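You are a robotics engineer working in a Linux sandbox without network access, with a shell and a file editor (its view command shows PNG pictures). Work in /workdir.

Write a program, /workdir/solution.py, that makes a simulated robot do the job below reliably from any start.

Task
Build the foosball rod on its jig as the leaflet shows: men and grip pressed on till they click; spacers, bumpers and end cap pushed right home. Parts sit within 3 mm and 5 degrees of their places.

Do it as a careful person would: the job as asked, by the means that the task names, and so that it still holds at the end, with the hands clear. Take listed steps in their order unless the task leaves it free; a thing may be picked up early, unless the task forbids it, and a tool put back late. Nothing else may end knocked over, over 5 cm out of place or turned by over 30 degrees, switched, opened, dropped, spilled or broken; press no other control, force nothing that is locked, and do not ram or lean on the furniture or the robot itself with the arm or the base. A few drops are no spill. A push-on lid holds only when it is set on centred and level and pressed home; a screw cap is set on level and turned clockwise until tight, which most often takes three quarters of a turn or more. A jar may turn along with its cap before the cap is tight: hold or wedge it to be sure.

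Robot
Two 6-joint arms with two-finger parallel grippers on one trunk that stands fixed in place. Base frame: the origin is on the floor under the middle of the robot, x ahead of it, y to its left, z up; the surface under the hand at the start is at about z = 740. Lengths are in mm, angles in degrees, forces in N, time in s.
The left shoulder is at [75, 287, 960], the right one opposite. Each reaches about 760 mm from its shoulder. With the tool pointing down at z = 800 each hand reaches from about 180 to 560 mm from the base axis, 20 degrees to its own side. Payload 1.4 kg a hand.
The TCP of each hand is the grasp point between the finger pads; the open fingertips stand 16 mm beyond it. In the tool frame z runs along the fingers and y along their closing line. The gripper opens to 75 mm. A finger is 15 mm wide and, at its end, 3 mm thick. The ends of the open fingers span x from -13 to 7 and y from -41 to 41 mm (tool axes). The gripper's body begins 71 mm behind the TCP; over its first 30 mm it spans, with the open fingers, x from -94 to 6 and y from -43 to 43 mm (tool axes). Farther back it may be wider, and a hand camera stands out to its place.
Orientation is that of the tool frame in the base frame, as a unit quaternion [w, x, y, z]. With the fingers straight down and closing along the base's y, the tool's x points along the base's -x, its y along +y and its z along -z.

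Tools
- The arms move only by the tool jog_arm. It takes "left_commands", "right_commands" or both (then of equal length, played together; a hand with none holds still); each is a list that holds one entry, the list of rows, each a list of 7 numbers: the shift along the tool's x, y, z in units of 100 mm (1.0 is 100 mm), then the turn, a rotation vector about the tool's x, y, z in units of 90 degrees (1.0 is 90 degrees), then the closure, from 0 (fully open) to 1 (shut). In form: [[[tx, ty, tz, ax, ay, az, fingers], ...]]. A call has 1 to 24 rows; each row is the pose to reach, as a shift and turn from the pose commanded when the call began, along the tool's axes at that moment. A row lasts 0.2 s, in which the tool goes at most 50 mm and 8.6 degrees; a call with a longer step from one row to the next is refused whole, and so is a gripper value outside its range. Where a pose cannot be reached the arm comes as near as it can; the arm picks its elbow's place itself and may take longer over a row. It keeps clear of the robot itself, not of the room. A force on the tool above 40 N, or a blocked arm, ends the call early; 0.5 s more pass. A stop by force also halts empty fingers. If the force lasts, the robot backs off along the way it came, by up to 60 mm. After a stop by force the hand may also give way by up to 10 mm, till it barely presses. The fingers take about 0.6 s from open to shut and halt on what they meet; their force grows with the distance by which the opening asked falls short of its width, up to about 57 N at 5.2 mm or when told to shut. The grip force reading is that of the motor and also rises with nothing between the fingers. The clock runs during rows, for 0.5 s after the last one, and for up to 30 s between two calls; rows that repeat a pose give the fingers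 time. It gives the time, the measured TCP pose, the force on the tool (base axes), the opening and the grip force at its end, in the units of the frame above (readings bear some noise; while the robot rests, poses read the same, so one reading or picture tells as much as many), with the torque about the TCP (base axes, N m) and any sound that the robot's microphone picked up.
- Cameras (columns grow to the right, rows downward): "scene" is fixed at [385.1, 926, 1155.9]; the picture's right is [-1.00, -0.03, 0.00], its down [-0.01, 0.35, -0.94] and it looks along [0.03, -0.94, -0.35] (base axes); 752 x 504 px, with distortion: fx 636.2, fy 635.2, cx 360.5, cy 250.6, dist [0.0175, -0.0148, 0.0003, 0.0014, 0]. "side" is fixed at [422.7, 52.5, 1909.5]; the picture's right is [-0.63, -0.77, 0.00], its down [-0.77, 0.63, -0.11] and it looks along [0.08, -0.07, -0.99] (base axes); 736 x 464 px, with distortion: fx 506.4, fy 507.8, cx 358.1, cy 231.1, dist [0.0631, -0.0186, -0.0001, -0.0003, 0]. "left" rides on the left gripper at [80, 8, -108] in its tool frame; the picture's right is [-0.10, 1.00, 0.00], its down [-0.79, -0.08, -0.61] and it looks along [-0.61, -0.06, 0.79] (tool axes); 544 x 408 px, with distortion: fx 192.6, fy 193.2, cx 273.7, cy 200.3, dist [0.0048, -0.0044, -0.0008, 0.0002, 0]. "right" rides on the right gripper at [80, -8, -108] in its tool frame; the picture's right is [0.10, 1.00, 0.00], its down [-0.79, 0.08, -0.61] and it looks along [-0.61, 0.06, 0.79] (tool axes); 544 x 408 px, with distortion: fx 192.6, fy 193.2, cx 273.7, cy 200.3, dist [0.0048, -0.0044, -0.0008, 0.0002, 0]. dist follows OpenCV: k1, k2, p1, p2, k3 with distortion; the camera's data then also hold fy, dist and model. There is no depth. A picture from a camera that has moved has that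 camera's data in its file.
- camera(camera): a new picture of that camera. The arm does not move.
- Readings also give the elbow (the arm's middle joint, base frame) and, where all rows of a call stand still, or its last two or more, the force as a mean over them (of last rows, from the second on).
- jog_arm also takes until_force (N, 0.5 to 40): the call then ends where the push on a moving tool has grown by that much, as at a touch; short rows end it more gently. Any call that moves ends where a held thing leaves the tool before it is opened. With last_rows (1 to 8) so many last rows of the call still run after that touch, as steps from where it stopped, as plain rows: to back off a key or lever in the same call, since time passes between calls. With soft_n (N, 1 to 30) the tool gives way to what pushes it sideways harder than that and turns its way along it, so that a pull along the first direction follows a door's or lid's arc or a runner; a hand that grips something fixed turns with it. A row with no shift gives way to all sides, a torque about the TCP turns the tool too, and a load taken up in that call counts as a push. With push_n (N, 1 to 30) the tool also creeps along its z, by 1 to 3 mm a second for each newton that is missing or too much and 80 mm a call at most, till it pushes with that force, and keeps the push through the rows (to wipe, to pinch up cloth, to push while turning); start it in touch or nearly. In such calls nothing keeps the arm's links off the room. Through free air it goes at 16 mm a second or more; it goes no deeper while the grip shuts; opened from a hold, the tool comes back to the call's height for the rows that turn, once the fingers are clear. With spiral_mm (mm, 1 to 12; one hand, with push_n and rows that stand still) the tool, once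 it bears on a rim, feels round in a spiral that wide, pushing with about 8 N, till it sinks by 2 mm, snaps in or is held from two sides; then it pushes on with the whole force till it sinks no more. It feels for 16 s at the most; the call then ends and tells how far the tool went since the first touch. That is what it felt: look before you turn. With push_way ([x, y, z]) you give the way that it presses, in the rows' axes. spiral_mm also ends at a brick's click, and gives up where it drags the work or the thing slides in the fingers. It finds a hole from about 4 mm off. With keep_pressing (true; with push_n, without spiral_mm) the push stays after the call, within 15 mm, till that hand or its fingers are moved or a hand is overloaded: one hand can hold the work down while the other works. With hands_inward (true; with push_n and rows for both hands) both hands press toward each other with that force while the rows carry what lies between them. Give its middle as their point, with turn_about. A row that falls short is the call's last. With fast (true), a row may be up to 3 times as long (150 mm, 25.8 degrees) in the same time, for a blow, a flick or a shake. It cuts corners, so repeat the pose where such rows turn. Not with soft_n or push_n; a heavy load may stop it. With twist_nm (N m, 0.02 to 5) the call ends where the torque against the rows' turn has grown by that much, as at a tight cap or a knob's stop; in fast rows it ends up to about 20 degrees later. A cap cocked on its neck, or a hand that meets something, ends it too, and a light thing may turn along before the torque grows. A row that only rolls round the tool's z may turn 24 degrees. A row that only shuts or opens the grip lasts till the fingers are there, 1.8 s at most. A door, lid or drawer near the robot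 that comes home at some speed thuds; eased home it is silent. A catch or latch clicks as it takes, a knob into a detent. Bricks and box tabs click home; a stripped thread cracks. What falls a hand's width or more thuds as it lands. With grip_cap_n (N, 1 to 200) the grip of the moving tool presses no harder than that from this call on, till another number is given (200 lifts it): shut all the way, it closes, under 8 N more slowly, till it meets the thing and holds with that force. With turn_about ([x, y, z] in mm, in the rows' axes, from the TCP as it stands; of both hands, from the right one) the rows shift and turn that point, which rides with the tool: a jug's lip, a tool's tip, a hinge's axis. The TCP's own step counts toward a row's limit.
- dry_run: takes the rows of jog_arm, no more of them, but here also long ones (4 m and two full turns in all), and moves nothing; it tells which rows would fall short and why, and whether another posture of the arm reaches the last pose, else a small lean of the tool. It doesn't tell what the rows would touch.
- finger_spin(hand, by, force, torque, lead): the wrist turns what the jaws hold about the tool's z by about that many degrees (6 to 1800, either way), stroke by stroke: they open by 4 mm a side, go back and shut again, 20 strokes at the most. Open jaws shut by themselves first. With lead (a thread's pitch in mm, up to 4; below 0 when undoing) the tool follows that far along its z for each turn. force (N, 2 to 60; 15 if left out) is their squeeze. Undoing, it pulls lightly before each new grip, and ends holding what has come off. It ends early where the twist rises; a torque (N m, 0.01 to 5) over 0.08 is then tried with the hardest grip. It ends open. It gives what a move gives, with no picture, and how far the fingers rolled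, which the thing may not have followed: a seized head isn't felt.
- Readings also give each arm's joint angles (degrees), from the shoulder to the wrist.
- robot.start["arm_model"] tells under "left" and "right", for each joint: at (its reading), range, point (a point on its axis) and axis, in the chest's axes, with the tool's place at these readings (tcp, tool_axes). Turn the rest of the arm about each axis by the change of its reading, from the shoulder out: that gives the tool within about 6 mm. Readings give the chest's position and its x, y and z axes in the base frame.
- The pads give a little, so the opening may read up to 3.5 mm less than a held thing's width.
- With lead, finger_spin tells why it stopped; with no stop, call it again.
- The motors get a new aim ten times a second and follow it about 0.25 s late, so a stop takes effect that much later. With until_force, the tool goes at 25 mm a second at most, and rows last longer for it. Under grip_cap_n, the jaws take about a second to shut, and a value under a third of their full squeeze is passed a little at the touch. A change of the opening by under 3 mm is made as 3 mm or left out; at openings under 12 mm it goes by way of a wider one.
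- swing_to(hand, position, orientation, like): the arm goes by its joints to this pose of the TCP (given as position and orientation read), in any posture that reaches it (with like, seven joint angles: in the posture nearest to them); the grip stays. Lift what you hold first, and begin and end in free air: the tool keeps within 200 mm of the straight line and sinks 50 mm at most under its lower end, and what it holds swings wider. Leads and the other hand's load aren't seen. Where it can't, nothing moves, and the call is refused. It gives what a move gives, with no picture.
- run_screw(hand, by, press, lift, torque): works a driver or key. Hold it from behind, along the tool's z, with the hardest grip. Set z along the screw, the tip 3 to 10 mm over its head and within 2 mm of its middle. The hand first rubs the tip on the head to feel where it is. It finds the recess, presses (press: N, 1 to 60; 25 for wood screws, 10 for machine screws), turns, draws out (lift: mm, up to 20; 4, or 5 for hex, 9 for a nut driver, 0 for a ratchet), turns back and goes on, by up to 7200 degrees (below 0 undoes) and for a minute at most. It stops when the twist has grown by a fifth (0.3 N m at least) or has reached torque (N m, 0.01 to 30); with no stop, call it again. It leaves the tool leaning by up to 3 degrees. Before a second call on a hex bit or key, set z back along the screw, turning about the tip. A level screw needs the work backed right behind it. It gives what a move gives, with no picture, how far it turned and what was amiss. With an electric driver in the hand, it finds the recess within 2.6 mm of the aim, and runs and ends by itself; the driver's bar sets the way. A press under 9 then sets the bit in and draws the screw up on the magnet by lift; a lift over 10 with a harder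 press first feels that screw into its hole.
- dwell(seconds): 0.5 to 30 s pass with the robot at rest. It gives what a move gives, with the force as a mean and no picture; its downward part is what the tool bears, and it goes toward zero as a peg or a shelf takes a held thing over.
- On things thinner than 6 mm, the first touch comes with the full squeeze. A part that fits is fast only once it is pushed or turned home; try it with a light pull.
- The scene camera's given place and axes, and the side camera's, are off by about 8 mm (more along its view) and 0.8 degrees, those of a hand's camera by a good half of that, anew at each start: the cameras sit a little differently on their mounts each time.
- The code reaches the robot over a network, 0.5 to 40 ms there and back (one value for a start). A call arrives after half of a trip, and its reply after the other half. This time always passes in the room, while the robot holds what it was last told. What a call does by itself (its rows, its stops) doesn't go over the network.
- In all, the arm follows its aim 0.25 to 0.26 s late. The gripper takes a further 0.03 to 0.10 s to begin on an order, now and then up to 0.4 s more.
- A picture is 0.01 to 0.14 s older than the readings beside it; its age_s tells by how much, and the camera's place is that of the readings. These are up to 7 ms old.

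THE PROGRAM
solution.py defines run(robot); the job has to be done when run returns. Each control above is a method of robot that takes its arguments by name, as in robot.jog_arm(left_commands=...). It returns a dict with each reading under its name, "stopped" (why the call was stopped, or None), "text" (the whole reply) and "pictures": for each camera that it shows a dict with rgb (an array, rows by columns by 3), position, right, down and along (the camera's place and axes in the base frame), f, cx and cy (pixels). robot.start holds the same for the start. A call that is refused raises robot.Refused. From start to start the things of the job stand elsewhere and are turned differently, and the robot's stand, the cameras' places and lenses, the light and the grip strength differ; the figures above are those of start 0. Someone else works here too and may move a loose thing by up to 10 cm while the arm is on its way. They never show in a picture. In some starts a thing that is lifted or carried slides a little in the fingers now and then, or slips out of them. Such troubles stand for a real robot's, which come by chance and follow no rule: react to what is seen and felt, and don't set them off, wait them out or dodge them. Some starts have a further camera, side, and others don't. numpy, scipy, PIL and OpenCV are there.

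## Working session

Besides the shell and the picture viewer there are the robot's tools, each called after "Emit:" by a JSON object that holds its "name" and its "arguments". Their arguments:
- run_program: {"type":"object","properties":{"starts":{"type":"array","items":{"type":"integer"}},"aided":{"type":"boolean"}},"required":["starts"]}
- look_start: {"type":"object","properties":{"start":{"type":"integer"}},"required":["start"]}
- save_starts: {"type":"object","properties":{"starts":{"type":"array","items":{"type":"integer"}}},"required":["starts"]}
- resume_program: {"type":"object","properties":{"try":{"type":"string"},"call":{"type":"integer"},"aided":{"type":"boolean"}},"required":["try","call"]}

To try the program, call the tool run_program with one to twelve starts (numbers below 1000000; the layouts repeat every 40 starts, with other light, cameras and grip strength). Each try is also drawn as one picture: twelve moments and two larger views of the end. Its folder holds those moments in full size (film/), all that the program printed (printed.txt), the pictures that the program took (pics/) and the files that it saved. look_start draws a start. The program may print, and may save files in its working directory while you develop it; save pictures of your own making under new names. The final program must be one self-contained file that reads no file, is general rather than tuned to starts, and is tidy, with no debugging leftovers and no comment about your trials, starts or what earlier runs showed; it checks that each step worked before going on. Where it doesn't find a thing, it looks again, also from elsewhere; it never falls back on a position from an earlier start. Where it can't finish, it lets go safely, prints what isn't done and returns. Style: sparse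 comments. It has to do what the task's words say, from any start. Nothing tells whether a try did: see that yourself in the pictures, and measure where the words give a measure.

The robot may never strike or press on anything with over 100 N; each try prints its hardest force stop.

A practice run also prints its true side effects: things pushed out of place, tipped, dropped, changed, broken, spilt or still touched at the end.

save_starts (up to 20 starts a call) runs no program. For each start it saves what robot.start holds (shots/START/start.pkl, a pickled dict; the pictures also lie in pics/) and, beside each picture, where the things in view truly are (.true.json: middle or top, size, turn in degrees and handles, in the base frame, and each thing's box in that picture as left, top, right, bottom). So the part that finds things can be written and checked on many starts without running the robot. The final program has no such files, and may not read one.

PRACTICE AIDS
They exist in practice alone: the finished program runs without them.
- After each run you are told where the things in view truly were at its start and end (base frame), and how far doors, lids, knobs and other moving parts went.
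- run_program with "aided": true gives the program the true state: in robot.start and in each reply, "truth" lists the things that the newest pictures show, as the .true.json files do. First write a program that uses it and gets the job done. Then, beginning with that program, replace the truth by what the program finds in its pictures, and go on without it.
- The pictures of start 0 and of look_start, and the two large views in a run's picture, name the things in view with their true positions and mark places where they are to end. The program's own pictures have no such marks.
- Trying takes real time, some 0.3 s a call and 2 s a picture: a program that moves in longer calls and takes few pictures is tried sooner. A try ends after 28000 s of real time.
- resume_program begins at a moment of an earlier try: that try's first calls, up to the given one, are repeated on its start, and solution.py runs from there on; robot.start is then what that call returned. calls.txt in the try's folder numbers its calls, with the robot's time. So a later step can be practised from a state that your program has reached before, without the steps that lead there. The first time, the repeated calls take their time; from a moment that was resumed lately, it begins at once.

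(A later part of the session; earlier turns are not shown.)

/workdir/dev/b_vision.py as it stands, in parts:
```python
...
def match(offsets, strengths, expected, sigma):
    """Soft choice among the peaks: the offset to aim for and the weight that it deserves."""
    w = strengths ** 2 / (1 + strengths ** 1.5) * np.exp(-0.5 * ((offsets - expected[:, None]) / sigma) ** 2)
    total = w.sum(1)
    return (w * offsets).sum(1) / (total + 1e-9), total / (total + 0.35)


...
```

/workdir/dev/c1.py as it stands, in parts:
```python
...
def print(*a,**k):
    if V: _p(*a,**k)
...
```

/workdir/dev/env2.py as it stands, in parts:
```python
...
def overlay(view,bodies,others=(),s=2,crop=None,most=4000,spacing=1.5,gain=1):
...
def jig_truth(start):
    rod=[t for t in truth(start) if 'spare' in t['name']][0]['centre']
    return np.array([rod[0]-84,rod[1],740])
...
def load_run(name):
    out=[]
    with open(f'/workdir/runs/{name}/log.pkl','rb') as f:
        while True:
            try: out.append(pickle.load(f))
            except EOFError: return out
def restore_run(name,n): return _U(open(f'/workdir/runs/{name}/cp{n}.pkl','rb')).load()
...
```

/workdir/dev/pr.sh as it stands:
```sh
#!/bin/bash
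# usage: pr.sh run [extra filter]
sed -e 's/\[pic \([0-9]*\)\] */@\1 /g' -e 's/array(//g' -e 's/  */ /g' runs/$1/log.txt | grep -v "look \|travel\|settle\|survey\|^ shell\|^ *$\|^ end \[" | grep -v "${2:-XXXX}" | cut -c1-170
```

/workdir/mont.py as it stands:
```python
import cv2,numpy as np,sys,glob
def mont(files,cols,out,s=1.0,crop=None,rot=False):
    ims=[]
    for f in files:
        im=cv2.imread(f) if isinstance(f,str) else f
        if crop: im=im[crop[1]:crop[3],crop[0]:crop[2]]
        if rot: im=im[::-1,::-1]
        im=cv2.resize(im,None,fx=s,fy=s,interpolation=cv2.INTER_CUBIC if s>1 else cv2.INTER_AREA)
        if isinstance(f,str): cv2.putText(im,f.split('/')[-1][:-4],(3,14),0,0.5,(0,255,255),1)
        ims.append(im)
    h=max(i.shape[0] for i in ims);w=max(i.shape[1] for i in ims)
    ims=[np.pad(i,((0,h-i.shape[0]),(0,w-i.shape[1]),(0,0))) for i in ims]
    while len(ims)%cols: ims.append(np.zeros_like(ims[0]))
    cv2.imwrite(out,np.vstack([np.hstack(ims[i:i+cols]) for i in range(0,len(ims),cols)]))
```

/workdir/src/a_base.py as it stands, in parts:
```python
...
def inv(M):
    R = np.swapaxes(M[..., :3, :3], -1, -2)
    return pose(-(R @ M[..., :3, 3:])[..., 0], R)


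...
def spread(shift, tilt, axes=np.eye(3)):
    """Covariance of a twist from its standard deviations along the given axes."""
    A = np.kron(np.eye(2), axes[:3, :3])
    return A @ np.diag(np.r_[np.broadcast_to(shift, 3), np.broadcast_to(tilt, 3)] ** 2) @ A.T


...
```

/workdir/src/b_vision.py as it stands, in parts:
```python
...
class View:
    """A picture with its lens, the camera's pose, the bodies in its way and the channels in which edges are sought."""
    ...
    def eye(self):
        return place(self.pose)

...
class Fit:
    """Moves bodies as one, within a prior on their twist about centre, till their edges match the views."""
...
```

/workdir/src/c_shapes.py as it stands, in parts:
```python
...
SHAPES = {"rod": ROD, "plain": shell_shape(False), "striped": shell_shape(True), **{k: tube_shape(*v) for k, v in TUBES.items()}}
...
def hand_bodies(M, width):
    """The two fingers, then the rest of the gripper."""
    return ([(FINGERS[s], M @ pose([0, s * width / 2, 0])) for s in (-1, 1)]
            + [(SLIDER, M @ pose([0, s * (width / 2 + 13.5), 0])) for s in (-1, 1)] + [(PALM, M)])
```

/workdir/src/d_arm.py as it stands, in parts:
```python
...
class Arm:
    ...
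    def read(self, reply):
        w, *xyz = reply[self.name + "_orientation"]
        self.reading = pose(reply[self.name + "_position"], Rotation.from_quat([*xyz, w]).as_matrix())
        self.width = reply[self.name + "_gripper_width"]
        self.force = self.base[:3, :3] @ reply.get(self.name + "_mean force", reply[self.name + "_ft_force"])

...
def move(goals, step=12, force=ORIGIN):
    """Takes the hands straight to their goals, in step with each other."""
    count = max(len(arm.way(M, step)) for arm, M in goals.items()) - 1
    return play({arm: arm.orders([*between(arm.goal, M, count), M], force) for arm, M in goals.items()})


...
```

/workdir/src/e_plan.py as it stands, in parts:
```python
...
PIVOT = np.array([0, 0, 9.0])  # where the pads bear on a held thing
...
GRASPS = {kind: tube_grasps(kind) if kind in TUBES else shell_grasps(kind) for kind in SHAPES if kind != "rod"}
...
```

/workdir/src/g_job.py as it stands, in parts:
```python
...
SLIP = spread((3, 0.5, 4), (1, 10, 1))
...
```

View /workdir/v/a.png

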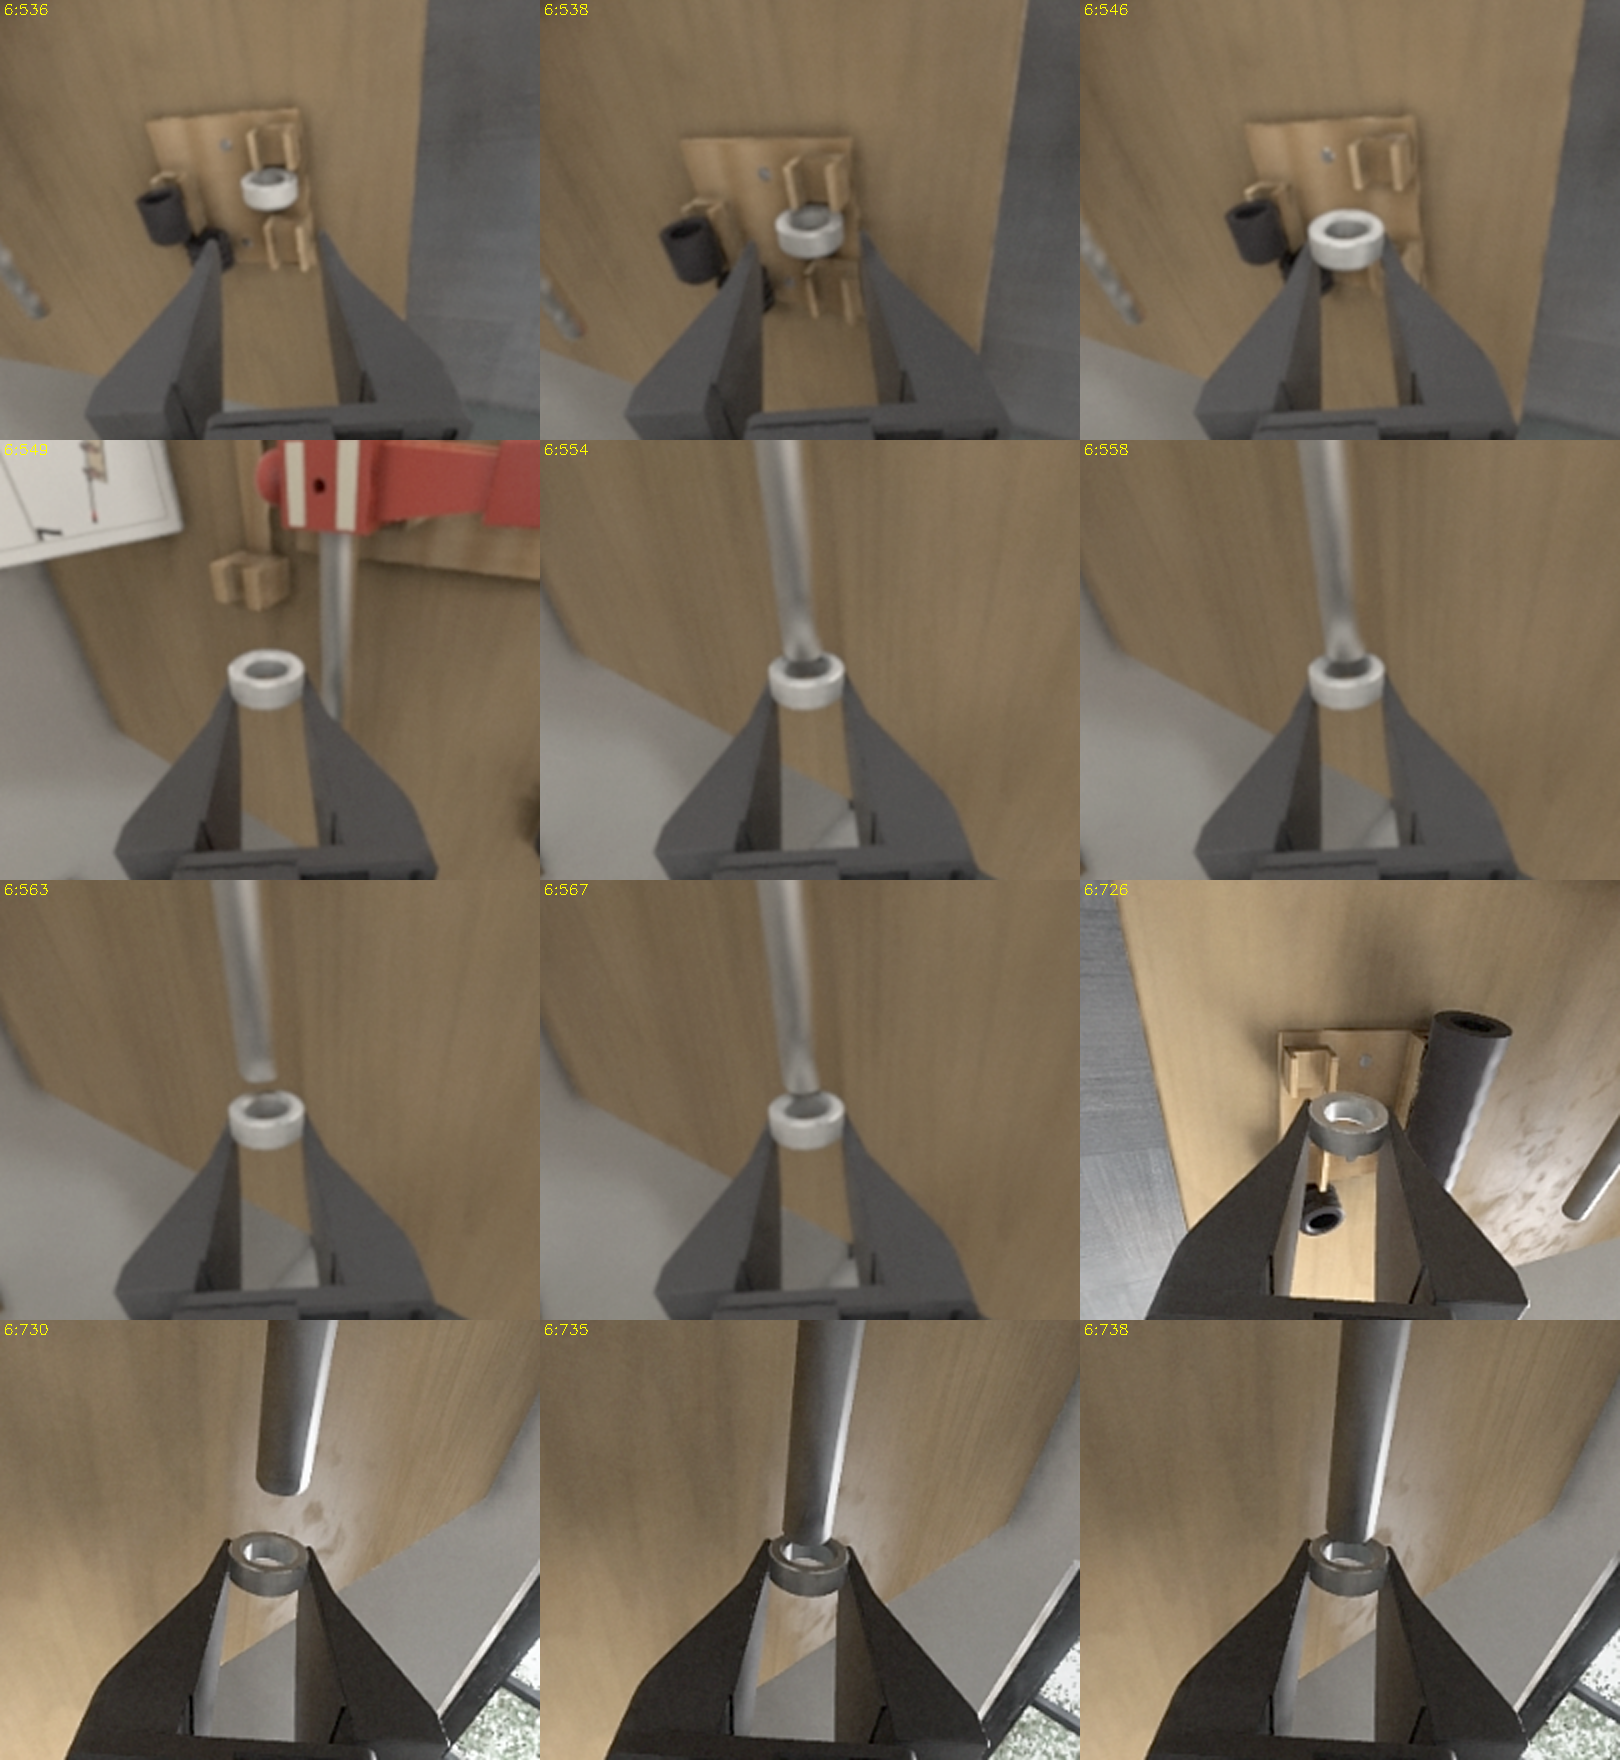

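```bash
cd /workdir; dev/pr.sh 023_start7 "in hand\|tube \|refind\|drive " | cut -c1-130 | head -210
```

```text
jig [647. -18. 740.]
 @6 mount [ 5. -0.6 -4.3 -0.3 0. 0. ]
 @12 mount [ 2.8 1.3 -4.3 -0.6 0. -0.3]
missing []
== checkpoint 24 t=51.4 cpu=16
plain at [-147. 133.] -2 left grasp 7 -> 4
 gripped 29.3 57.5 [-0. 0. -0.1 -1.2 -0.2 -0.9]
 over [-0.1 0.3 -0.3 -0.2 -0.1 -0. ]
 down [ 0.6 0.4 0. -0. 0.4 -0.3] [-1.7 -0.2 1.4]
 left at [ 0.4 -0.3 -0.3 0.7 -0.3 -0.6]
== checkpoint 45 t=81.0 cpu=18
plain at [-141. 77.] 13 right grasp 8 -> 0
 gripped 29.3 57.2 [ 1.8 1.5 1.6 0.2 -0.5 0. ]
 SLID 0.43 236 [-2. -0.3 -0.7 -0.2 4.3 0.4]
 over [ 0.2 -2. -0.4 -1.6 -0.2 -1.1]
 over [ 0.7 0.8 -0.2 0.8 -0.4 1.4]
 over [ 0.6 0.8 -0.3 1. -0.1 1.8]
 down [ 3.4 -0.4 5.1 0.6 0.2 0.4] [-0.6 -0.1 3.7]
 over [-1.6 2.4 0.3 0.7 -1.2 0.3]
 over [-1.3 0.6 0.6 1.1 -1.4 0.5]
 over [-1.1 0.1 0.8 1. -2. 1.4]
 down [ 2.9 -0.9 3. 0.5 -0.9 0.5] [-1.6 0.6 2.9]
 over [-2.5 -1.9 0.2 2.7 -3.4 0.7]
 over [-0.2 1.2 0.1 0.6 -2.3 0.5]
 over [ 2.3 0.1 -0.1 0.8 -2.4 -0. ]
 down [ 0.7 0.3 1.7 0.6 -1.6 1.4] [-3.1 -0.5 3.8]
 over [ 0.4 -1.6 -0.6 1.4 -2.3 -0.4]
 over [ 0.8 -0.8 -0.2 1.8 -2.4 -0.5]
 over [0.1 0. 0. 0.6 0.3 0.2]
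 down [ 5.5 1.8 4.3 1.5 -2.8 -1.2] [-1.8 -0.6 3.2]
Trouble with the plain shells: the plain shell doesn't go home.
== checkpoint 124 t=160.0 cpu=23
 stage at [-120. -300. 14.] [0. 0. 0.] 0.45075804769049355
missing []
plain at [-118. -301.] 0 right grasp 7 -> 0
 gripped 29.3 57.3 [ 0.3 0.3 1.1 -0.2 0.4 -0. ]
 over [-1. 0.4 -1.9 -0.3 0.3 0.3]
 over [-0.5 0.6 0.3 0.2 0.4 0.5]
 down [ 1.9 -0.8 -0.1 -0.8 0.8 -0. ] [-1.9 0.7 0.7]
 left at [ 0.5 -0.2 -0.6 -0.7 -0.1 -0.2]
== checkpoint 174 t=221.8 cpu=28
restage plain at [-160. 247. 14.] left grasp 31 cost 1.6
 gripped 29.3 56.8 [ 0.3 -0.7 -0.3 -0.1 -0.1 -0.2]
 stage at [-150. 300. 14.] [ 0. 0. 75.] 1.2925180060049009
== checkpoint 190 t=241.4 cpu=31
plain at [-150. 300.] 74 left grasp 8 -> 3
 gripped 29.3 57.5 [ 0.4 0.1 -0.3 -0. -0.2 -0.1]
 SLID 0.63 229 [ 0.3 -0.3 -0.2 0.2 0.1 -0.1]
 over [0.6 0. 6.4 0.2 0.6 0.3]
 down [-0.6 -2. 3.8 -0.7 -3.4 -1.1] [-0.9 1.2 2.3]
 over [-1. -1. 0.7 0.2 2.4 -0.8]
 over [-0.8 1.9 -1.7 -0.2 -2.3 0.1]
 over [ 0.7 -1.6 -3.4 -0.7 2.2 0.4]
 down [ 1.3 2.4 3.9 1.4 0.9 -0.3] [ 0.2 -0.2 3. ]
 over [ 0.4 2.3 -4.5 0.1 0.3 0.5]
 SLID 0.60 237 [ 2.6 -0. 0.5 -0.3 2.5 0.5]
 over [-2.2 -1.2 -2.3 1. 3.1 0.7]
 over [-0.8 -0.4 -1.3 1.2 1.2 0.4]
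 down [-1. -1. -3.1 0.4 2. 1. ] [-1.5 0.3 1. ]
 over [-1.4 0.3 -0.8 0.8 1. 0.8]
 over [0.4 0.3 2.3 0.4 0.8 0.8]
 down [ 0.5 1.8 0.5 2.2 -0.5 1. ] [0.7 0.7 1.1]
 left at [ 2.4 2.3 3.2 2.7 -2.6 1.8]
Trouble with the plain shells: a plain shell isn't down in its nest.
== checkpoint 251 t=310.2 cpu=35
missing []
plain at [ 2. 122.] 2 left grasp 8 -> 3
 gripped 29.3 56.8 [-0.5 -0.8 0.5 -0.2 -0.3 -0.8]
 over [-0.8 -1.9 -3.3 0.1 2.6 0.5]
 over [-1.4 0.5 0.3 -0.5 -0.2 -0.8]
 over [-0.3 0.2 1. -0.8 -0.7 -1. ]
 down [ 2.9 0.2 0.2 -0.6 -0.3 -1. ] [-0.9 0.3 2.6]
 left at [ 2.5 0.1 2.8 -0.1 -2.3 -1.2]
Trouble with the plain shells: a plain shell isn't down in its nest.
== checkpoint 299 t=364.5 cpu=40
missing []
plain at [ 2. 120.] -1 left grasp 10 -> 3
 gripped 29.3 56.5 [-0.4 -0.5 -0.8 -0.4 -0.1 -0.3]
 over [-13.9 -0.2 4.1 -1. 0.4 -1.7]
 over [-13.3 6.3 1. -1.1 1.1 -2.1]
Trouble with the plain shells: the hand doesn't get where it should.
== checkpoint 342 t=410.3 cpu=43
 stage at [-135. 140. 18.] [0. 0. 0.] 2.519701150179546
 STOP stopped in row 10 (left hand): the held thing left the tool; the commanded pose is now the measured one
Trouble with the plain shells: the hand was stopped on its way.
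== checkpoint 343 t=412.8 cpu=43
missing []
restage plain at [-30. 330. 14.] left grasp 35 cost 2.6
 gripped 29.3 57.4 [-0.5 1.3 -0.6 0.1 -0.6 -0. ]
 stage at [-150. 300. 14.] [ 0. 0. 75.] 1.682424362124697
== checkpoint 383 t=481.3 cpu=57
plain at [-151. 301.] 75 left grasp 6 -> 3
 gripped 29.3 57.2 [ 1.1 0.6 -0.8 0.2 -0.3 -0.5]
 over [-0.2 0.8 -0.4 -0. -0. 0.1]
 down [ 0.5 -0.5 -0.1 0.4 0.7 0.3] [-1.2 -0.3 1.1]
 left at [ 0. -0.1 -0.4 -0.4 -0.4 0.3]
== checkpoint 406 t=513.6 cpu=60
restage plain at [-46. 476. 13.] left grasp 35 cost 4.3
 gripped 29.3 56.8 [-0.1 0.3 0.2 -0.4 -0.1 -0.3]
 stage at [-124.78 61.28 24.56] [-38. -29. 71.] 4.736358092932774
== checkpoint 424 t=543.1 cpu=61
plain at [-112. 58.] 78 right grasp 6 -> 1
 gripped 28.9 57.3 [ 1.6 0.3 1.7 0.1 -1. -0.4]
 over [-0.2 0. -2.1 -0.5 0.6 -0. ]
 down [ 0.5 -0.1 0.4 -0. 1.2 0.4] [0.9 0.2 1.2]
 left at [-0.5 -0.2 -0. -0.1 0.5 0.7]
== checkpoint 447 t=575.9 cpu=63
restage plain at [-132. 167. 0.] right grasp 666 cost 8.3
 gripped 20.5 56.7 [ 0.2 0.5 1. -0.1 -0.6 0.1]
 stage at [-118.72 108.61 42.51] [ 12. 69. -17.] 6.31018728844803
== checkpoint 467 t=609.4 cpu=66
plain at [-141. 129.] 20 right grasp 10 -> 2
 gripped 29.3 56.7 [ 0.6 1.4 -0.6 -0.3 -1.1 -1. ]
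 over [ 2.5 -3. -0. -0.1 0. -0.3]
 over [ 1.2 -0.9 0.1 -0.1 -0. -0.3]
 over [ 0.5 0. -0. 0. -0.2 -0.1]
 down [ 1.1 0.2 1.1 -0.8 0.2 -0.6] [-2.6 -2.6 3.4]
 left at [ 0.4 0.1 -0.1 -0.3 -0.3 -0.9]
== checkpoint 494 t=637.7 cpu=69
restage striped at [ 16. -434. -1.] right grasp 104 cost 4.5
 gripped 29.3 56.7 [ 1.7 -0.3 -0.3 -0.4 -0.5 -0.1]
 stage at [-120. -300. 0.] [0. 0. 0.] 0.4689129791064461
 SLID 0.57 420 [ 0.4 0.3 -1. 0.4 2.7 0.9]
== checkpoint 510 t=660.7 cpu=70
rod grasp left [np.float64(330.0), np.float64(55.0), np.float64(0.0), np.float64(1.0), np.float64(1.9112412949589617)]
rod grasp right [np.float64(330.0), np.float64(55.0), np.float64(0.0), np.float64(1.0), np.float64(1.900512510914643)]
 rod 0.38 335 [-0.1 -0. -0.9 -0. -0.5 -0.1] at [ 83.9 -0. -18.3 -0. -0.5 -0.1]
 rod 0.34 400 [ 0.2 0.2 -0.1 0. -0.1 0. ] at [ 84.1 0.2 -18.4 0. -0.6 -0.1]
 gripped [(15.6, [-0.06, -0.03, 0.33])), (15.6, [-0.85, 0.36, 0.41]))]
 rod 0.32 388 [-0. 1.4 -0.3 0.1 -1.1 -0.1] at [ 2. 2.5 32.6 -0. -1.4 0.1]
 rod 0.34 378 [-0.3 -0. 0.1 0. -0. -0. ] at [ 0.1 1.8 10.6 0. -0.3 0.1]
 rod 0.35 373 [-0.1 0. 0.1 0. -0. -0. ] at [-0.1 -0.4 10.7 0. -0.3 0.1]
 rod 0.40 314 [-0.1 0. -0. -0. -0.1 -0. ] at [-0.3 -0.9 0. -0.1 -0.2 -0. ]
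 rod left 0.31 791 at [-0. -0.9 -0.4 0. -1.1 0. ]
== checkpoint 547 t=711.8 cpu=74
striped at [-158. -161.] 2 right grasp 6 -> 0
 gripped 29.3 57.1 [-0.8 -0.3 -0.7 -0.4 0.5 0.3]
 over [ 0.5 -0.7 -1.1 -0.2 0.3 0.1]
 down [ 2. -0.7 1.1 0.5 0.4 0.2] [-3.4 1. 3.6]
 HEARD 563 heard: snap
 press 19 [-0.4 -0.2 0.2]
== checkpoint 567 t=741.0 cpu=76
striped at [-103. -298.] 1 right grasp 7 -> 1
 gripped 29.3 57.4 [ 0.5 0.6 -1.8 -0.2 0.4 -0.1]
 over [-2. -0.2 -3.8 -0.2 8.4 -0.4]
 over [ 1.3 -0.1 -0.2 -0.2 1.8 -0.1]
 over [ 0.2 -0.7 -2.3 -0.3 4.1 -0.4]
 down [-0.4 0.8 4.3 -1.2 0.2 0.7] [-4. -1.4 6.5]
 over [-0.5 1.5 -3.7 -0.2 2.4 0.1]
 over [ 1.8 -2.1 1.3 -0.7 2.2 -0.3]
 over [-0.3 -2.4 -1.1 -0.4 2.3 -0.4]
 down [-0.9 1. 1.4 -1.4 2.6 0.5] [-1.5 -0.5 2.8]
 press 19 [-4.9 -0.7 4.8]
 press 25 [-5. -0.9 5.4]
 STOP stopped in row 14 (right hand): the arm was blocked; the commanded pose is now the measured one
 press 31 [-1.5 0.2 0.5]
 over [-3. -0.3 -4.4 -0.9 1.5 -0.9]
 over [-0.1 0.2 -3.9 -1.5 5.8 -0.7]
 down [ 2. -0.4 -1.1 -2.1 4.5 0.4] [-3.5 -1.1 5.2]
 press 19 [-2.2 -0.6 0.3]
 HEARD 630 heard: snap
 press 25 [-1.5 -0.9 0.2]
== checkpoint 634 t=822.3 cpu=82
striped at [-132. -239.] 9 right grasp 10 -> 2
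 gripped 28.9 57.2 [-0.5 0.3 -0.9 0.6 -1.3 0. ]
 over [ 0.7 0.4 -1. -0.2 -0.1 -0.4]
 down [ 0.5 0.5 2.6 -0.5 -6.5 -0.3] [-2.2 -0.5 2.6]
 press 19 [-3.2 -2.5 2.4]
 HEARD 654 heard: snap
 press 25 [-1.1 -1.9 -0.8]
== checkpoint 658 t=859.9 cpu=84
striped at [-160. -41.] 11 left grasp 9 -> 4
 gripped 28.9 57.0 [-0.6 -1.1 -0.9 0.3 -0.9 -0.3]
 over [-1.4 1.9 -1. -0.3 0.3 0.2]
 over [ 0.5 1. 0.1 -0.3 -0.1 -0.1]
 over [ 0.5 1.1 -0. -0.3 -0. -0.1]
 down [1.2 0. 1.1 0.3 0.5 0.2] [-3. 0.7 3.2]
 HEARD 686 heard: snap
 press 19 [-4.4 0.6 4. ]
== checkpoint 690 t=901.2 cpu=87
striped at [-142. -111.] 1 left grasp 10 -> 3
 gripped 28.9 57.2 [ 1.1 -0.9 0.5 -0.4 -0.8 -0. ]
 over [ 0.1 1.2 -1.9 -0.4 -0.4 0.2]
 over [-1.5 0.8 -1.9 0.8 0.4 0.8]
 over [-0.6 0.2 -0.3 0.7 -0.1 0.9]
 down [-0.9 0.4 0.4 3.1 2.7 1.2] [-1.8 0.4 3.4]
 HEARD 717 heard: snap
 press 19 [-2.3 -1. 3.3]
== checkpoint 721 t=937.4 cpu=90
spacer at [-185. 365. 29.] [-0. -1. -0.] left grasp 109 cost 1.5
 gripped 25.8 27.0 [-0.6 -0.9 -1.5 -0.1 0.6 -0.2]
 STOP stopped in row 9 (left hand): the held thing left the tool; the commanded pose is now the measured one
Trouble with the left spacer: the hand was stopped on its way.
== checkpoint 732 t=952.8 cpu=91
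 HEARD 733 heard: thud
 threaded spacer 1 252.0 -0.56 fit 0.13 3.2
 threaded spacer -1 252.0 -0.57 fit 0.10 -3.9
missing ['spacer']
 threaded spacer 1 252.0 -0.56 fit 0.14 3.1
 threaded spacer -1 474.0 -0.17 fit 0.11 5.7
missing ['spacer']
 threaded spacer 1 252.0 -0.56 fit 0.16 3.5
 threaded spacer -1 474.0 -0.19 fit 0.12 5.4
missing ['spacer']
restage spacer at [-168. -383. 17.] right grasp 37 cost 2.8
 gripped 25.5 26.9 [-2.9 0.9 4.6 -0.2 -1.3 -0.1]
 stage at [-165. -60. 13.5] [-69. -69. -70.] 1.9866420030713505
== checkpoint 821 t=1080.7 cpu=107
spacer at [-165. -61. 14.] [ 0.05 1. -0. ] left grasp 335 cost 4.0
Trouble with the left spacer: the hand doesn't get where it should.
```

```bash
cd /workdir; sed -e 's/\[pic \([0-9]*\)\] */@\1 /g' -e 's/  */ /g' runs/023_start7/log.txt | awk '/checkpoint 45 /,/checkpoint 124/' | grep -v "travel\|settle" | cut -c1-120;  sed -e 's/\[pic \([0-9]*\)\] */@\1 /g' -e 's/  */ /g' runs/023_start7/log.txt | awk '/checkpoint 190 /,/checkpoint 251/' | grep -v "travel\|settle\|look" | cut -c1-120
```

```text
== checkpoint 45 t=81.0 cpu=18
plain at [-141. 77.] 13 right grasp 8 -> 0
 @48 look right 0.54 900 [-0. 0.3 1.9 -0. 0.1 -0.1] sd [0.28 0.39 0.23]
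 refind 0.68 203 [ 1.1 0.1 -0.7 -0.4 -1. -0.4]
 @50 look right 0.56 900 [ 0.7 -1.1 0.5 0. 0. -0.1] sd [0.24 0.32 0.18]
 refind 0.66 179 [0.1 0. 0. 0. 0.1 0.1]
 gripped 29.3 57.2 [ 1.8 1.5 1.6 0.2 -0.5 0. ]
 @57 in hand 0.31 70 [-0.6 -0.1 -0.2 -0.1 5.4 0.2]
 SLID 0.43 236 [-2. -0.3 -0.7 -0.2 4.3 0.4]
 look right 0.52 900 [ 0.5 -0.3 0.1 -0. 0.1 -0. ] sd [0.26 0.34 0.17]
 @59 in hand 0.44 233 [-1.6 -0.1 0.4 -0.4 -1.1 0.1]
 look right 0.45 900 [ 0.5 1.2 -0.6 0.1 0.4 -0. ] sd [0.13 0.1 0.1 ]
 @61 in hand 0.43 231 [-1.7 -0. 0.1 1.5 -1.5 -0.6]
 look right 0.40 900 [ 0.1 1.6 0.2 -0.1 0. 0.1] sd [0.13 0.09 0.1 ]
 over [ 0.2 -2. -0.4 -1.6 -0.2 -1.1]
 @67 in hand 0.40 235 [-1.7 -0.1 0.1 0.2 -1.7 -0.5]
 look right 0.40 900 [ 0.3 -0.5 -0.1 0. 0. 0. ] sd [0.13 0.09 0.1 ]
 over [ 0.7 0.8 -0.2 0.8 -0.4 1.4]
 @69 in hand 0.43 235 [-1.5 -0.1 -0. -0.3 -1.4 -0.5]
 look right 0.40 900 [ 0. 0.1 0.2 -0. -0. 0. ] sd [0.12 0.09 0.1 ]
 over [ 0.6 0.8 -0.3 1. -0.1 1.8]
 @71 in hand 0.45 233 [-1.8 -0.1 0.3 0.2 -1.3 -0.3]
 look right 0.39 900 [-0.6 1.3 -0.8 0. 0. 0.1] sd [0.12 0.08 0.1 ]
 down [ 3.4 -0.4 5.1 0.6 0.2 0.4] [-0.6 -0.1 3.7]
 @77 in hand 0.41 232 [-1.8 0. -0. 1.1 -1.4 -0. ]
 look right 0.41 900 [ 0.6 -1.1 1. 0. 0.1 0. ] sd [0.13 0.09 0.1 ]
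 over [-1.6 2.4 0.3 0.7 -1.2 0.3]
 @82 in hand 0.43 230 [-1.9 -0. 0.1 0.9 -1.4 0.2]
 look right 0.40 900 [ 0.5 -1.1 -0.1 -0. 0. -0.1] sd [0.13 0.09 0.09]
 over [-1.3 0.6 0.6 1.1 -1.4 0.5]
 @87 in hand 0.41 235 [-1.6 -0.1 -0.1 0.3 -1.3 -0.4]
 look right 0.40 900 [-0. -0.2 -0. 0. -0. -0. ] sd [0.13 0.09 0.09]
 over [-1.1 0.1 0.8 1. -2. 1.4]
 @89 in hand 0.55 235 [ 1. 0.3 0.7 0.5 0.4 -0.8]
 look right 0.41 900 [-0.6 0.6 -0.6 0.1 0.1 0. ] sd [0.12 0.08 0.09]
 down [ 2.9 -0.9 3. 0.5 -0.9 0.5] [-1.6 0.6 2.9]
 @95 in hand 0.55 220 [ 1.9 0.2 -0.2 -0.7 -1.1 0.5]
 look right 0.43 900 [ 0.4 1.7 1.1 -0.1 0.1 0.1] sd [0.13 0.09 0.09]
 over [-2.5 -1.9 0.2 2.7 -3.4 0.7]
 @101 in hand 0.56 220 [ 1.7 0.1 0.1 -0.5 -1.2 0.4]
 look right 0.42 900 [ 0.3 -1.6 -0.3 -0. 0.1 -0.1] sd [0.12 0.09 0.09]
 over [-0.2 1.2 0.1 0.6 -2.3 0.5]
 @106 in hand 0.56 220 [ 0.9 0. 1.3 -0.1 -1.4 0.8]
 look right 0.41 900 [ 0.1 -0.2 -0.3 0. 0. -0. ] sd [0.12 0.09 0.09]
 over [ 2.3 0.1 -0.1 0.8 -2.4 -0. ]
 @108 in hand 0.55 219 [ 1.8 0.3 -0.2 -0.4 -1.1 -0. ]
 look right 0.39 900 [-0.3 0.8 -0.3 0. 0. 0.1] sd [0.13 0.09 0.09]
 down [ 0.7 0.3 1.7 0.6 -1.6 1.4] [-3.1 -0.5 3.8]
 @114 in hand 0.59 220 [ 1. 0.1 1.2 -0. -1.2 0.5]
 look right 0.43 900 [ 0.7 0.7 1.5 -0. -0. 0.1] sd [0.13 0.09 0.09]
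 over [ 0.4 -1.6 -0.6 1.4 -2.3 -0.4]
 @117 in hand 0.58 221 [ 0.9 0. 1.3 -0.1 -1.3 0.8]
 look right 0.43 900 [-0.3 0.9 -0.1 0. 0. 0. ] sd [0.12 0.09 0.08]
 over [ 0.8 -0.8 -0.2 1.8 -2.4 -0.5]
 @122 in hand 0.43 69 [ 2.7 0.3 0.2 -0.1 1.5 -0.5]
 look right 0.42 900 [-0. 0.4 -0.4 -0. 0.1 0.1] sd [0.12 0.09 0.08]
 over [0.1 0. 0. 0.6 0.3 0.2]
 @124 in hand 0.66 235 [0.6 0.1 0.8 0.5 0.3 0.1]
 look right 0.41 900 [-0.3 -0.4 -0.4 0. -0.1 0. ] sd [0.12 0.08 0.08]
 down [ 5.5 1.8 4.3 1.5 -2.8 -1.2] [-1.8 -0.6 3.2]
Trouble with the plain shells: the plain shell doesn't go home.
== checkpoint 124 t=160.0 cpu=23
== checkpoint 190 t=241.4 cpu=31
plain at [-150. 300.] 74 left grasp 8 -> 3
 refind 0.70 198 [-0.4 -0.9 0. 0.1 -0. 0. ]
 refind 0.72 178 [ 0.2 -0.1 -0. 0. 0.3 0. ]
 gripped 29.3 57.5 [ 0.4 0.1 -0.3 -0. -0.2 -0.1]
 @202 in hand 0.37 237 [ 3.4 -0.2 3.3 0.6 3.5 -0.7]
 SLID 0.63 229 [ 0.3 -0.3 -0.2 0.2 0.1 -0.1]
 @204 in hand 0.41 221 [ 2.9 0. 3.4 -0.1 3.1 -0.1]
 @207 in hand 0.31 68 [-1.3 0. 1.1 -0.6 3.9 -0.1]
 over [0.6 0. 6.4 0.2 0.6 0.3]
 @209 in hand 0.63 227 [ 0.3 -0. -0.2 0.5 0.6 -0.4]
 down [-0.6 -2. 3.8 -0.7 -3.4 -1.1] [-0.9 1.2 2.3]
 @215 in hand 0.45 235 [-0.2 -0.1 -0.9 0.5 3.3 0.5]
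 over [-1. -1. 0.7 0.2 2.4 -0.8]
 @219 in hand 0.63 226 [ 1.1 -0.1 -1.2 0.6 0.9 0.3]
 over [-0.8 1.9 -1.7 -0.2 -2.3 0.1]
 @225 in hand 0.41 222 [ 2.3 -0. 2.4 0.5 2.9 -0.6]
 over [ 0.7 -1.6 -3.4 -0.7 2.2 0.4]
 @227 in hand 0.45 236 [-0.1 -0.1 -0.9 0.4 3.3 0.5]
 down [ 1.3 2.4 3.9 1.4 0.9 -0.3] [ 0.2 -0.2 3. ]
 @230 in hand 0.41 238 [ 2.9 -0.1 1.7 0.5 3.3 -0.1]
 over [ 0.4 2.3 -4.5 0.1 0.3 0.5]
 @235 in hand 0.23 67 [ 0.4 -0.2 -0.4 0.7 4. 0.2]
 SLID 0.60 237 [ 2.6 -0. 0.5 -0.3 2.5 0.5]
 over [-2.2 -1.2 -2.3 1. 3.1 0.7]
 @237 in hand 0.59 237 [ 0.6 -0.2 0.1 -0. 0.2 0.6]
 over [-0.8 -0.4 -1.3 1.2 1.2 0.4]
 @239 in hand 0.62 237 [ 0.2 -0.1 0.1 0.2 0.1 0.2]
 down [-1. -1. -3.1 0.4 2. 1. ] [-1.5 0.3 1. ]
 @242 in hand 0.62 236 [ 0.2 -0.3 -0.2 0.2 0. 0.4]
 over [-1.4 0.3 -0.8 0.8 1. 0.8]
 @245 in hand 0.61 237 [ 0.4 -0.2 -0.2 0.4 0.1 0.2]
 over [0.4 0.3 2.3 0.4 0.8 0.8]
 @247 in hand 0.35 235 [-2.3 -0.2 -1.4 -0.1 -2.3 0.5]
 down [ 0.5 1.8 0.5 2.2 -0.5 1. ] [0.7 0.7 1.1]
 refind 0.70 225 [ 2.8 2.1 2.4 2.7 -2.6 1.8]
 left at [ 2.4 2.3 3.2 2.7 -2.6 1.8]
Trouble with the plain shells: a plain shell isn't down in its nest.
== checkpoint 251 t=310.2 cpu=35
```

```bash
cd /workdir; cat > dev/e1.py <<'EOF'
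exec(open('/workdir/dev/env2.py').read())
name='023_start7'; log=load_run(name)
ims=[]
for cp,side,k,pics in ((45,'right',8,(57,59,67,89,122,124)),(190,'left',8,(202,204,207,209,215,247))):
    job=restore_run(name,cp); arm=[a for a in job.arms if a.name==side][0]
    taken=inv(GRASPS['plain'].tools[k])
    for p in pics:
        v=View(log[p][2]['pictures'][side]); v.pose=arm.mount; v.hand=hand_bodies(np.eye(4),29.3)
        out=[]
        for cov,seek in ((spread((1.2,.5,1.2),(1,3,1)),False),(spread((1.2,.5,1.2),(1,3,1))/4,True),(spread((1.2,.5,1.2),(1,3,1)),True),(SLIP,True)):
            f=Fit([v],[(SHAPES['plain'],taken)],PIVOT,cov,most=500,seek=seek); out.append(f)
        print(p,*(f'{f.score:.2f} {f.count} {f.x[[0,2,4]].round(1)}' for f in out),sep=' | ')
        f=max(out,key=lambda f:f.score)
        if p in (57,67,124,202,207,209): ims.append(overlay(v,[(SHAPES['plain'],f.move@taken)],s=1.5,crop=(100,0,450,330),gain=1.3))
mont(ims,3,'/workdir/v/a.png')
EOF
python3 dev/e1.py
```

```text
57 | 0.57 229 [ 2.1 -1.4  0.6] | 0.40 231 [-0.2 -0.2  4.7] | 0.30 69 [0.4 0.1 5.3] | 0.29 69 [ 1.2 -0.1  5.8]
59 | 0.62 229 [ 1.9 -1.   0.7] | 0.62 228 [1.3 0.  0.6] | 0.42 233 [-1.9 -0.4  3.2] | 0.32 69 [ 1.4 -0.2  5.8]
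67 | 0.57 229 [ 1.7 -1.2  0.3] | 0.41 235 [-1.5 -0.7  3.3] | 0.42 231 [-2.2 -0.6  2.9] | 0.27 71 [ 3.1 -4.6  5.1]
89 | 0.55 224 [1.  0.8 3.3] | 0.56 218 [1.  0.5 3.5] | 0.62 235 [3.4 1.7 6.5] | 0.61 237 [3.6 1.5 6.5]
122 | 0.55 224 [1.3 0.4 3.2] | 0.59 236 [3.5 1.8 6.3] | 0.60 237 [3.7 1.6 6.5] | 0.60 238 [4.  1.3 6.6]
124 | 0.33 228 [1.5 0.1 1.7] | 0.67 234 [0.6 0.1 5.1] | 0.67 234 [ 0.8 -0.1  5.1] | 0.67 235 [ 1.  -0.4  5.1]
202 | 0.63 229 [ 0.1 -0.4  0.1] | 0.29 68 [-0.2 -0.1  4.2] | 0.29 69 [-0.3  1.4  5. ] | 0.38 237 [2.9 3.6 3.6]
204 | 0.66 229 [-0.  -0.3  0.2] | 0.30 69 [-0.4  0.2  4.4] | 0.37 83 [-0.5  1.3  4.8] | 0.33 65 [-2.8  2.6  3.9]
207 | 0.63 229 [-0.1 -0.1  0.4] | 0.29 69 [-0.5  0.2  4.3] | 0.31 67 [-1.4  0.9  4. ] | 0.32 65 [-2.9  2.9  4. ]
209 | 0.65 227 [ 0.2 -0.7  0.7] | 0.48 235 [-0.7 -0.4  3.4] | 0.48 235 [-0.9 -0.2  3.4] | 0.29 67 [-0.8  2.7  5. ]
215 | 0.62 227 [ 0.3 -0.6  0.4] | 0.63 225 [-0.1 -0.3  0.9] | 0.42 221 [2.5 1.9 2.9] | 0.38 238 [3.7 0.5 3.7]
247 | 0.63 226 [ 0.1 -0.3  0.5] | 0.45 235 [-0.7 -0.4  3.4] | 0.45 235 [-1.  -0.2  3.4] | 0.66 237 [4.2 2.2 5.5]
```

View /workdir/v/a.png

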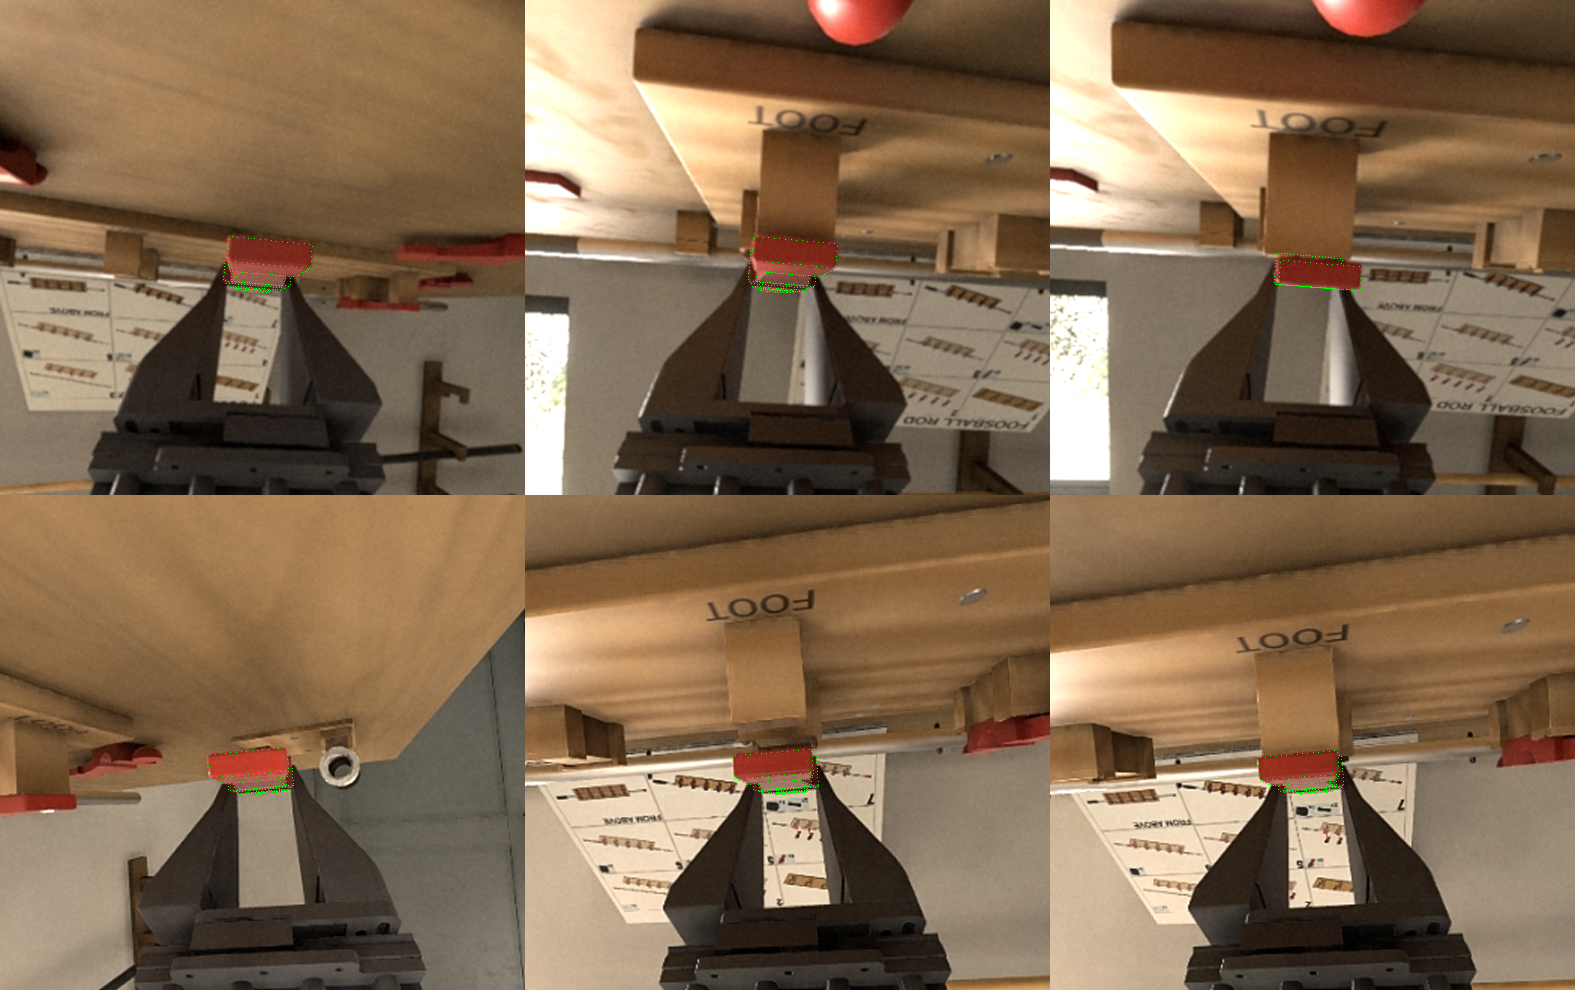

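```bash
cd /workdir; cat > dev/e2.py <<'EOF'
exec(open('/workdir/dev/env2.py').read())
import re
for d in sorted(glob.glob(f'/workdir/runs/{sys.argv[1]}_start*')):
    name=os.path.basename(d); log=load_run(name); J=jig_truth(int(name.split('start')[1]))
    lines=open(d+'/log.txt').read().split('\n')
    picks=[l for l in lines if re.match(r'(restage )?(plain|striped|spacer|bumper|cap|grip) at|== checkpoint',l)]
    for n,(f,kw,r) in enumerate(log):
        if f=='jog_arm' and r['stopped'] and 'left the tool' in r['stopped']:
            side='left' if '(left' in r['stopped'] else 'right'
            cur=0; before=after=None
            for l in picks:
                if l.startswith('=='): cur=int(l.split()[2])
                elif cur<n: before=l
                elif after is None: after=l
            print(name,n,side,(np.array(r[side+'_position'])-J).round(),r[side+'_gripper_width'],'|',before[:42],'|',(after or '')[:62])
    del log
EOF
python3 dev/e2.py 023; python3 dev/e2.py 022; python3 dev/e2.py 020
```

```text
023_start1 519 left [-182.  361.   65.] 0.0 | spacer at [-185.  365.   29.] [ 0.01  1.   | spacer at [-185.  365.   29.] [-0. -1.  0.] left grasp 109 cos
023_start14 154 right [  37. -343.   52.] 0.0 | restage striped at [   7. -352.   -1.] rig | restage striped at [   3. -366.   -0.] right grasp 161 cost 3.
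023_start14 617 left [ -2. 301. 103.] 11.2 | bumper at [-185.  429.   29.] [ 0. -1.  0. | restage bumper at [ 36. 329.  16.] left grasp 394 cost 2.0
023_start15 154 left [-133.  206.   94.] 0.0 | restage plain at [-42. 460.  13.] left gra | plain at [-123.  231.] 83 right grasp 8 -> 2
023_start16 517 right [ -68. -337.  107.] 6.0 | spacer at [-167. -382.   17.] [-0.01 -1.   | spacer at [-153. -252.   14.] [-0.98 -0.17 -0.  ] right grasp 
023_start3 412 right [-132. -143.  107.] 0.0 | striped at [-147. -198.] -45 right grasp 8 | striped at [-146. -199.] -41 right grasp 8 -> 2
023_start4 125 left [  1. 381.  94.] 0.0 | plain at [  4. 377.] -66 left grasp 4 -> 3 | plain at [  6. 378.] -64 left grasp 6 -> 3
023_start6 124 left [-151.  287.   48.] 0.0 | plain at [-149.  299.] 75 left grasp 7 ->  | plain at [-149.  296.] 67 left grasp 7 -> 3
023_start6 290 right [-153. -219.  109.] 0.0 | striped at [-141. -225.] -15 right grasp 6 | striped at [-142. -225.] -22 right grasp 6 -> 0
023_start7 343 left [-136.  139.   96.] 0.0 | plain at [  2. 120.] -1 left grasp 10 -> 3 | restage plain at [-30. 330.  14.] left grasp 35 cost 2.6
023_start7 732 left [  2. 305.  98.] 0.0 | spacer at [-185.  365.   29.] [-0. -1. -0. | restage spacer at [-168. -383.   17.] right grasp 37 cost 2.8
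020_start16 415 right [-204. -262.  174.] 0.0 | striped at [-150. -161.] 1 right grasp 7 - | 
```

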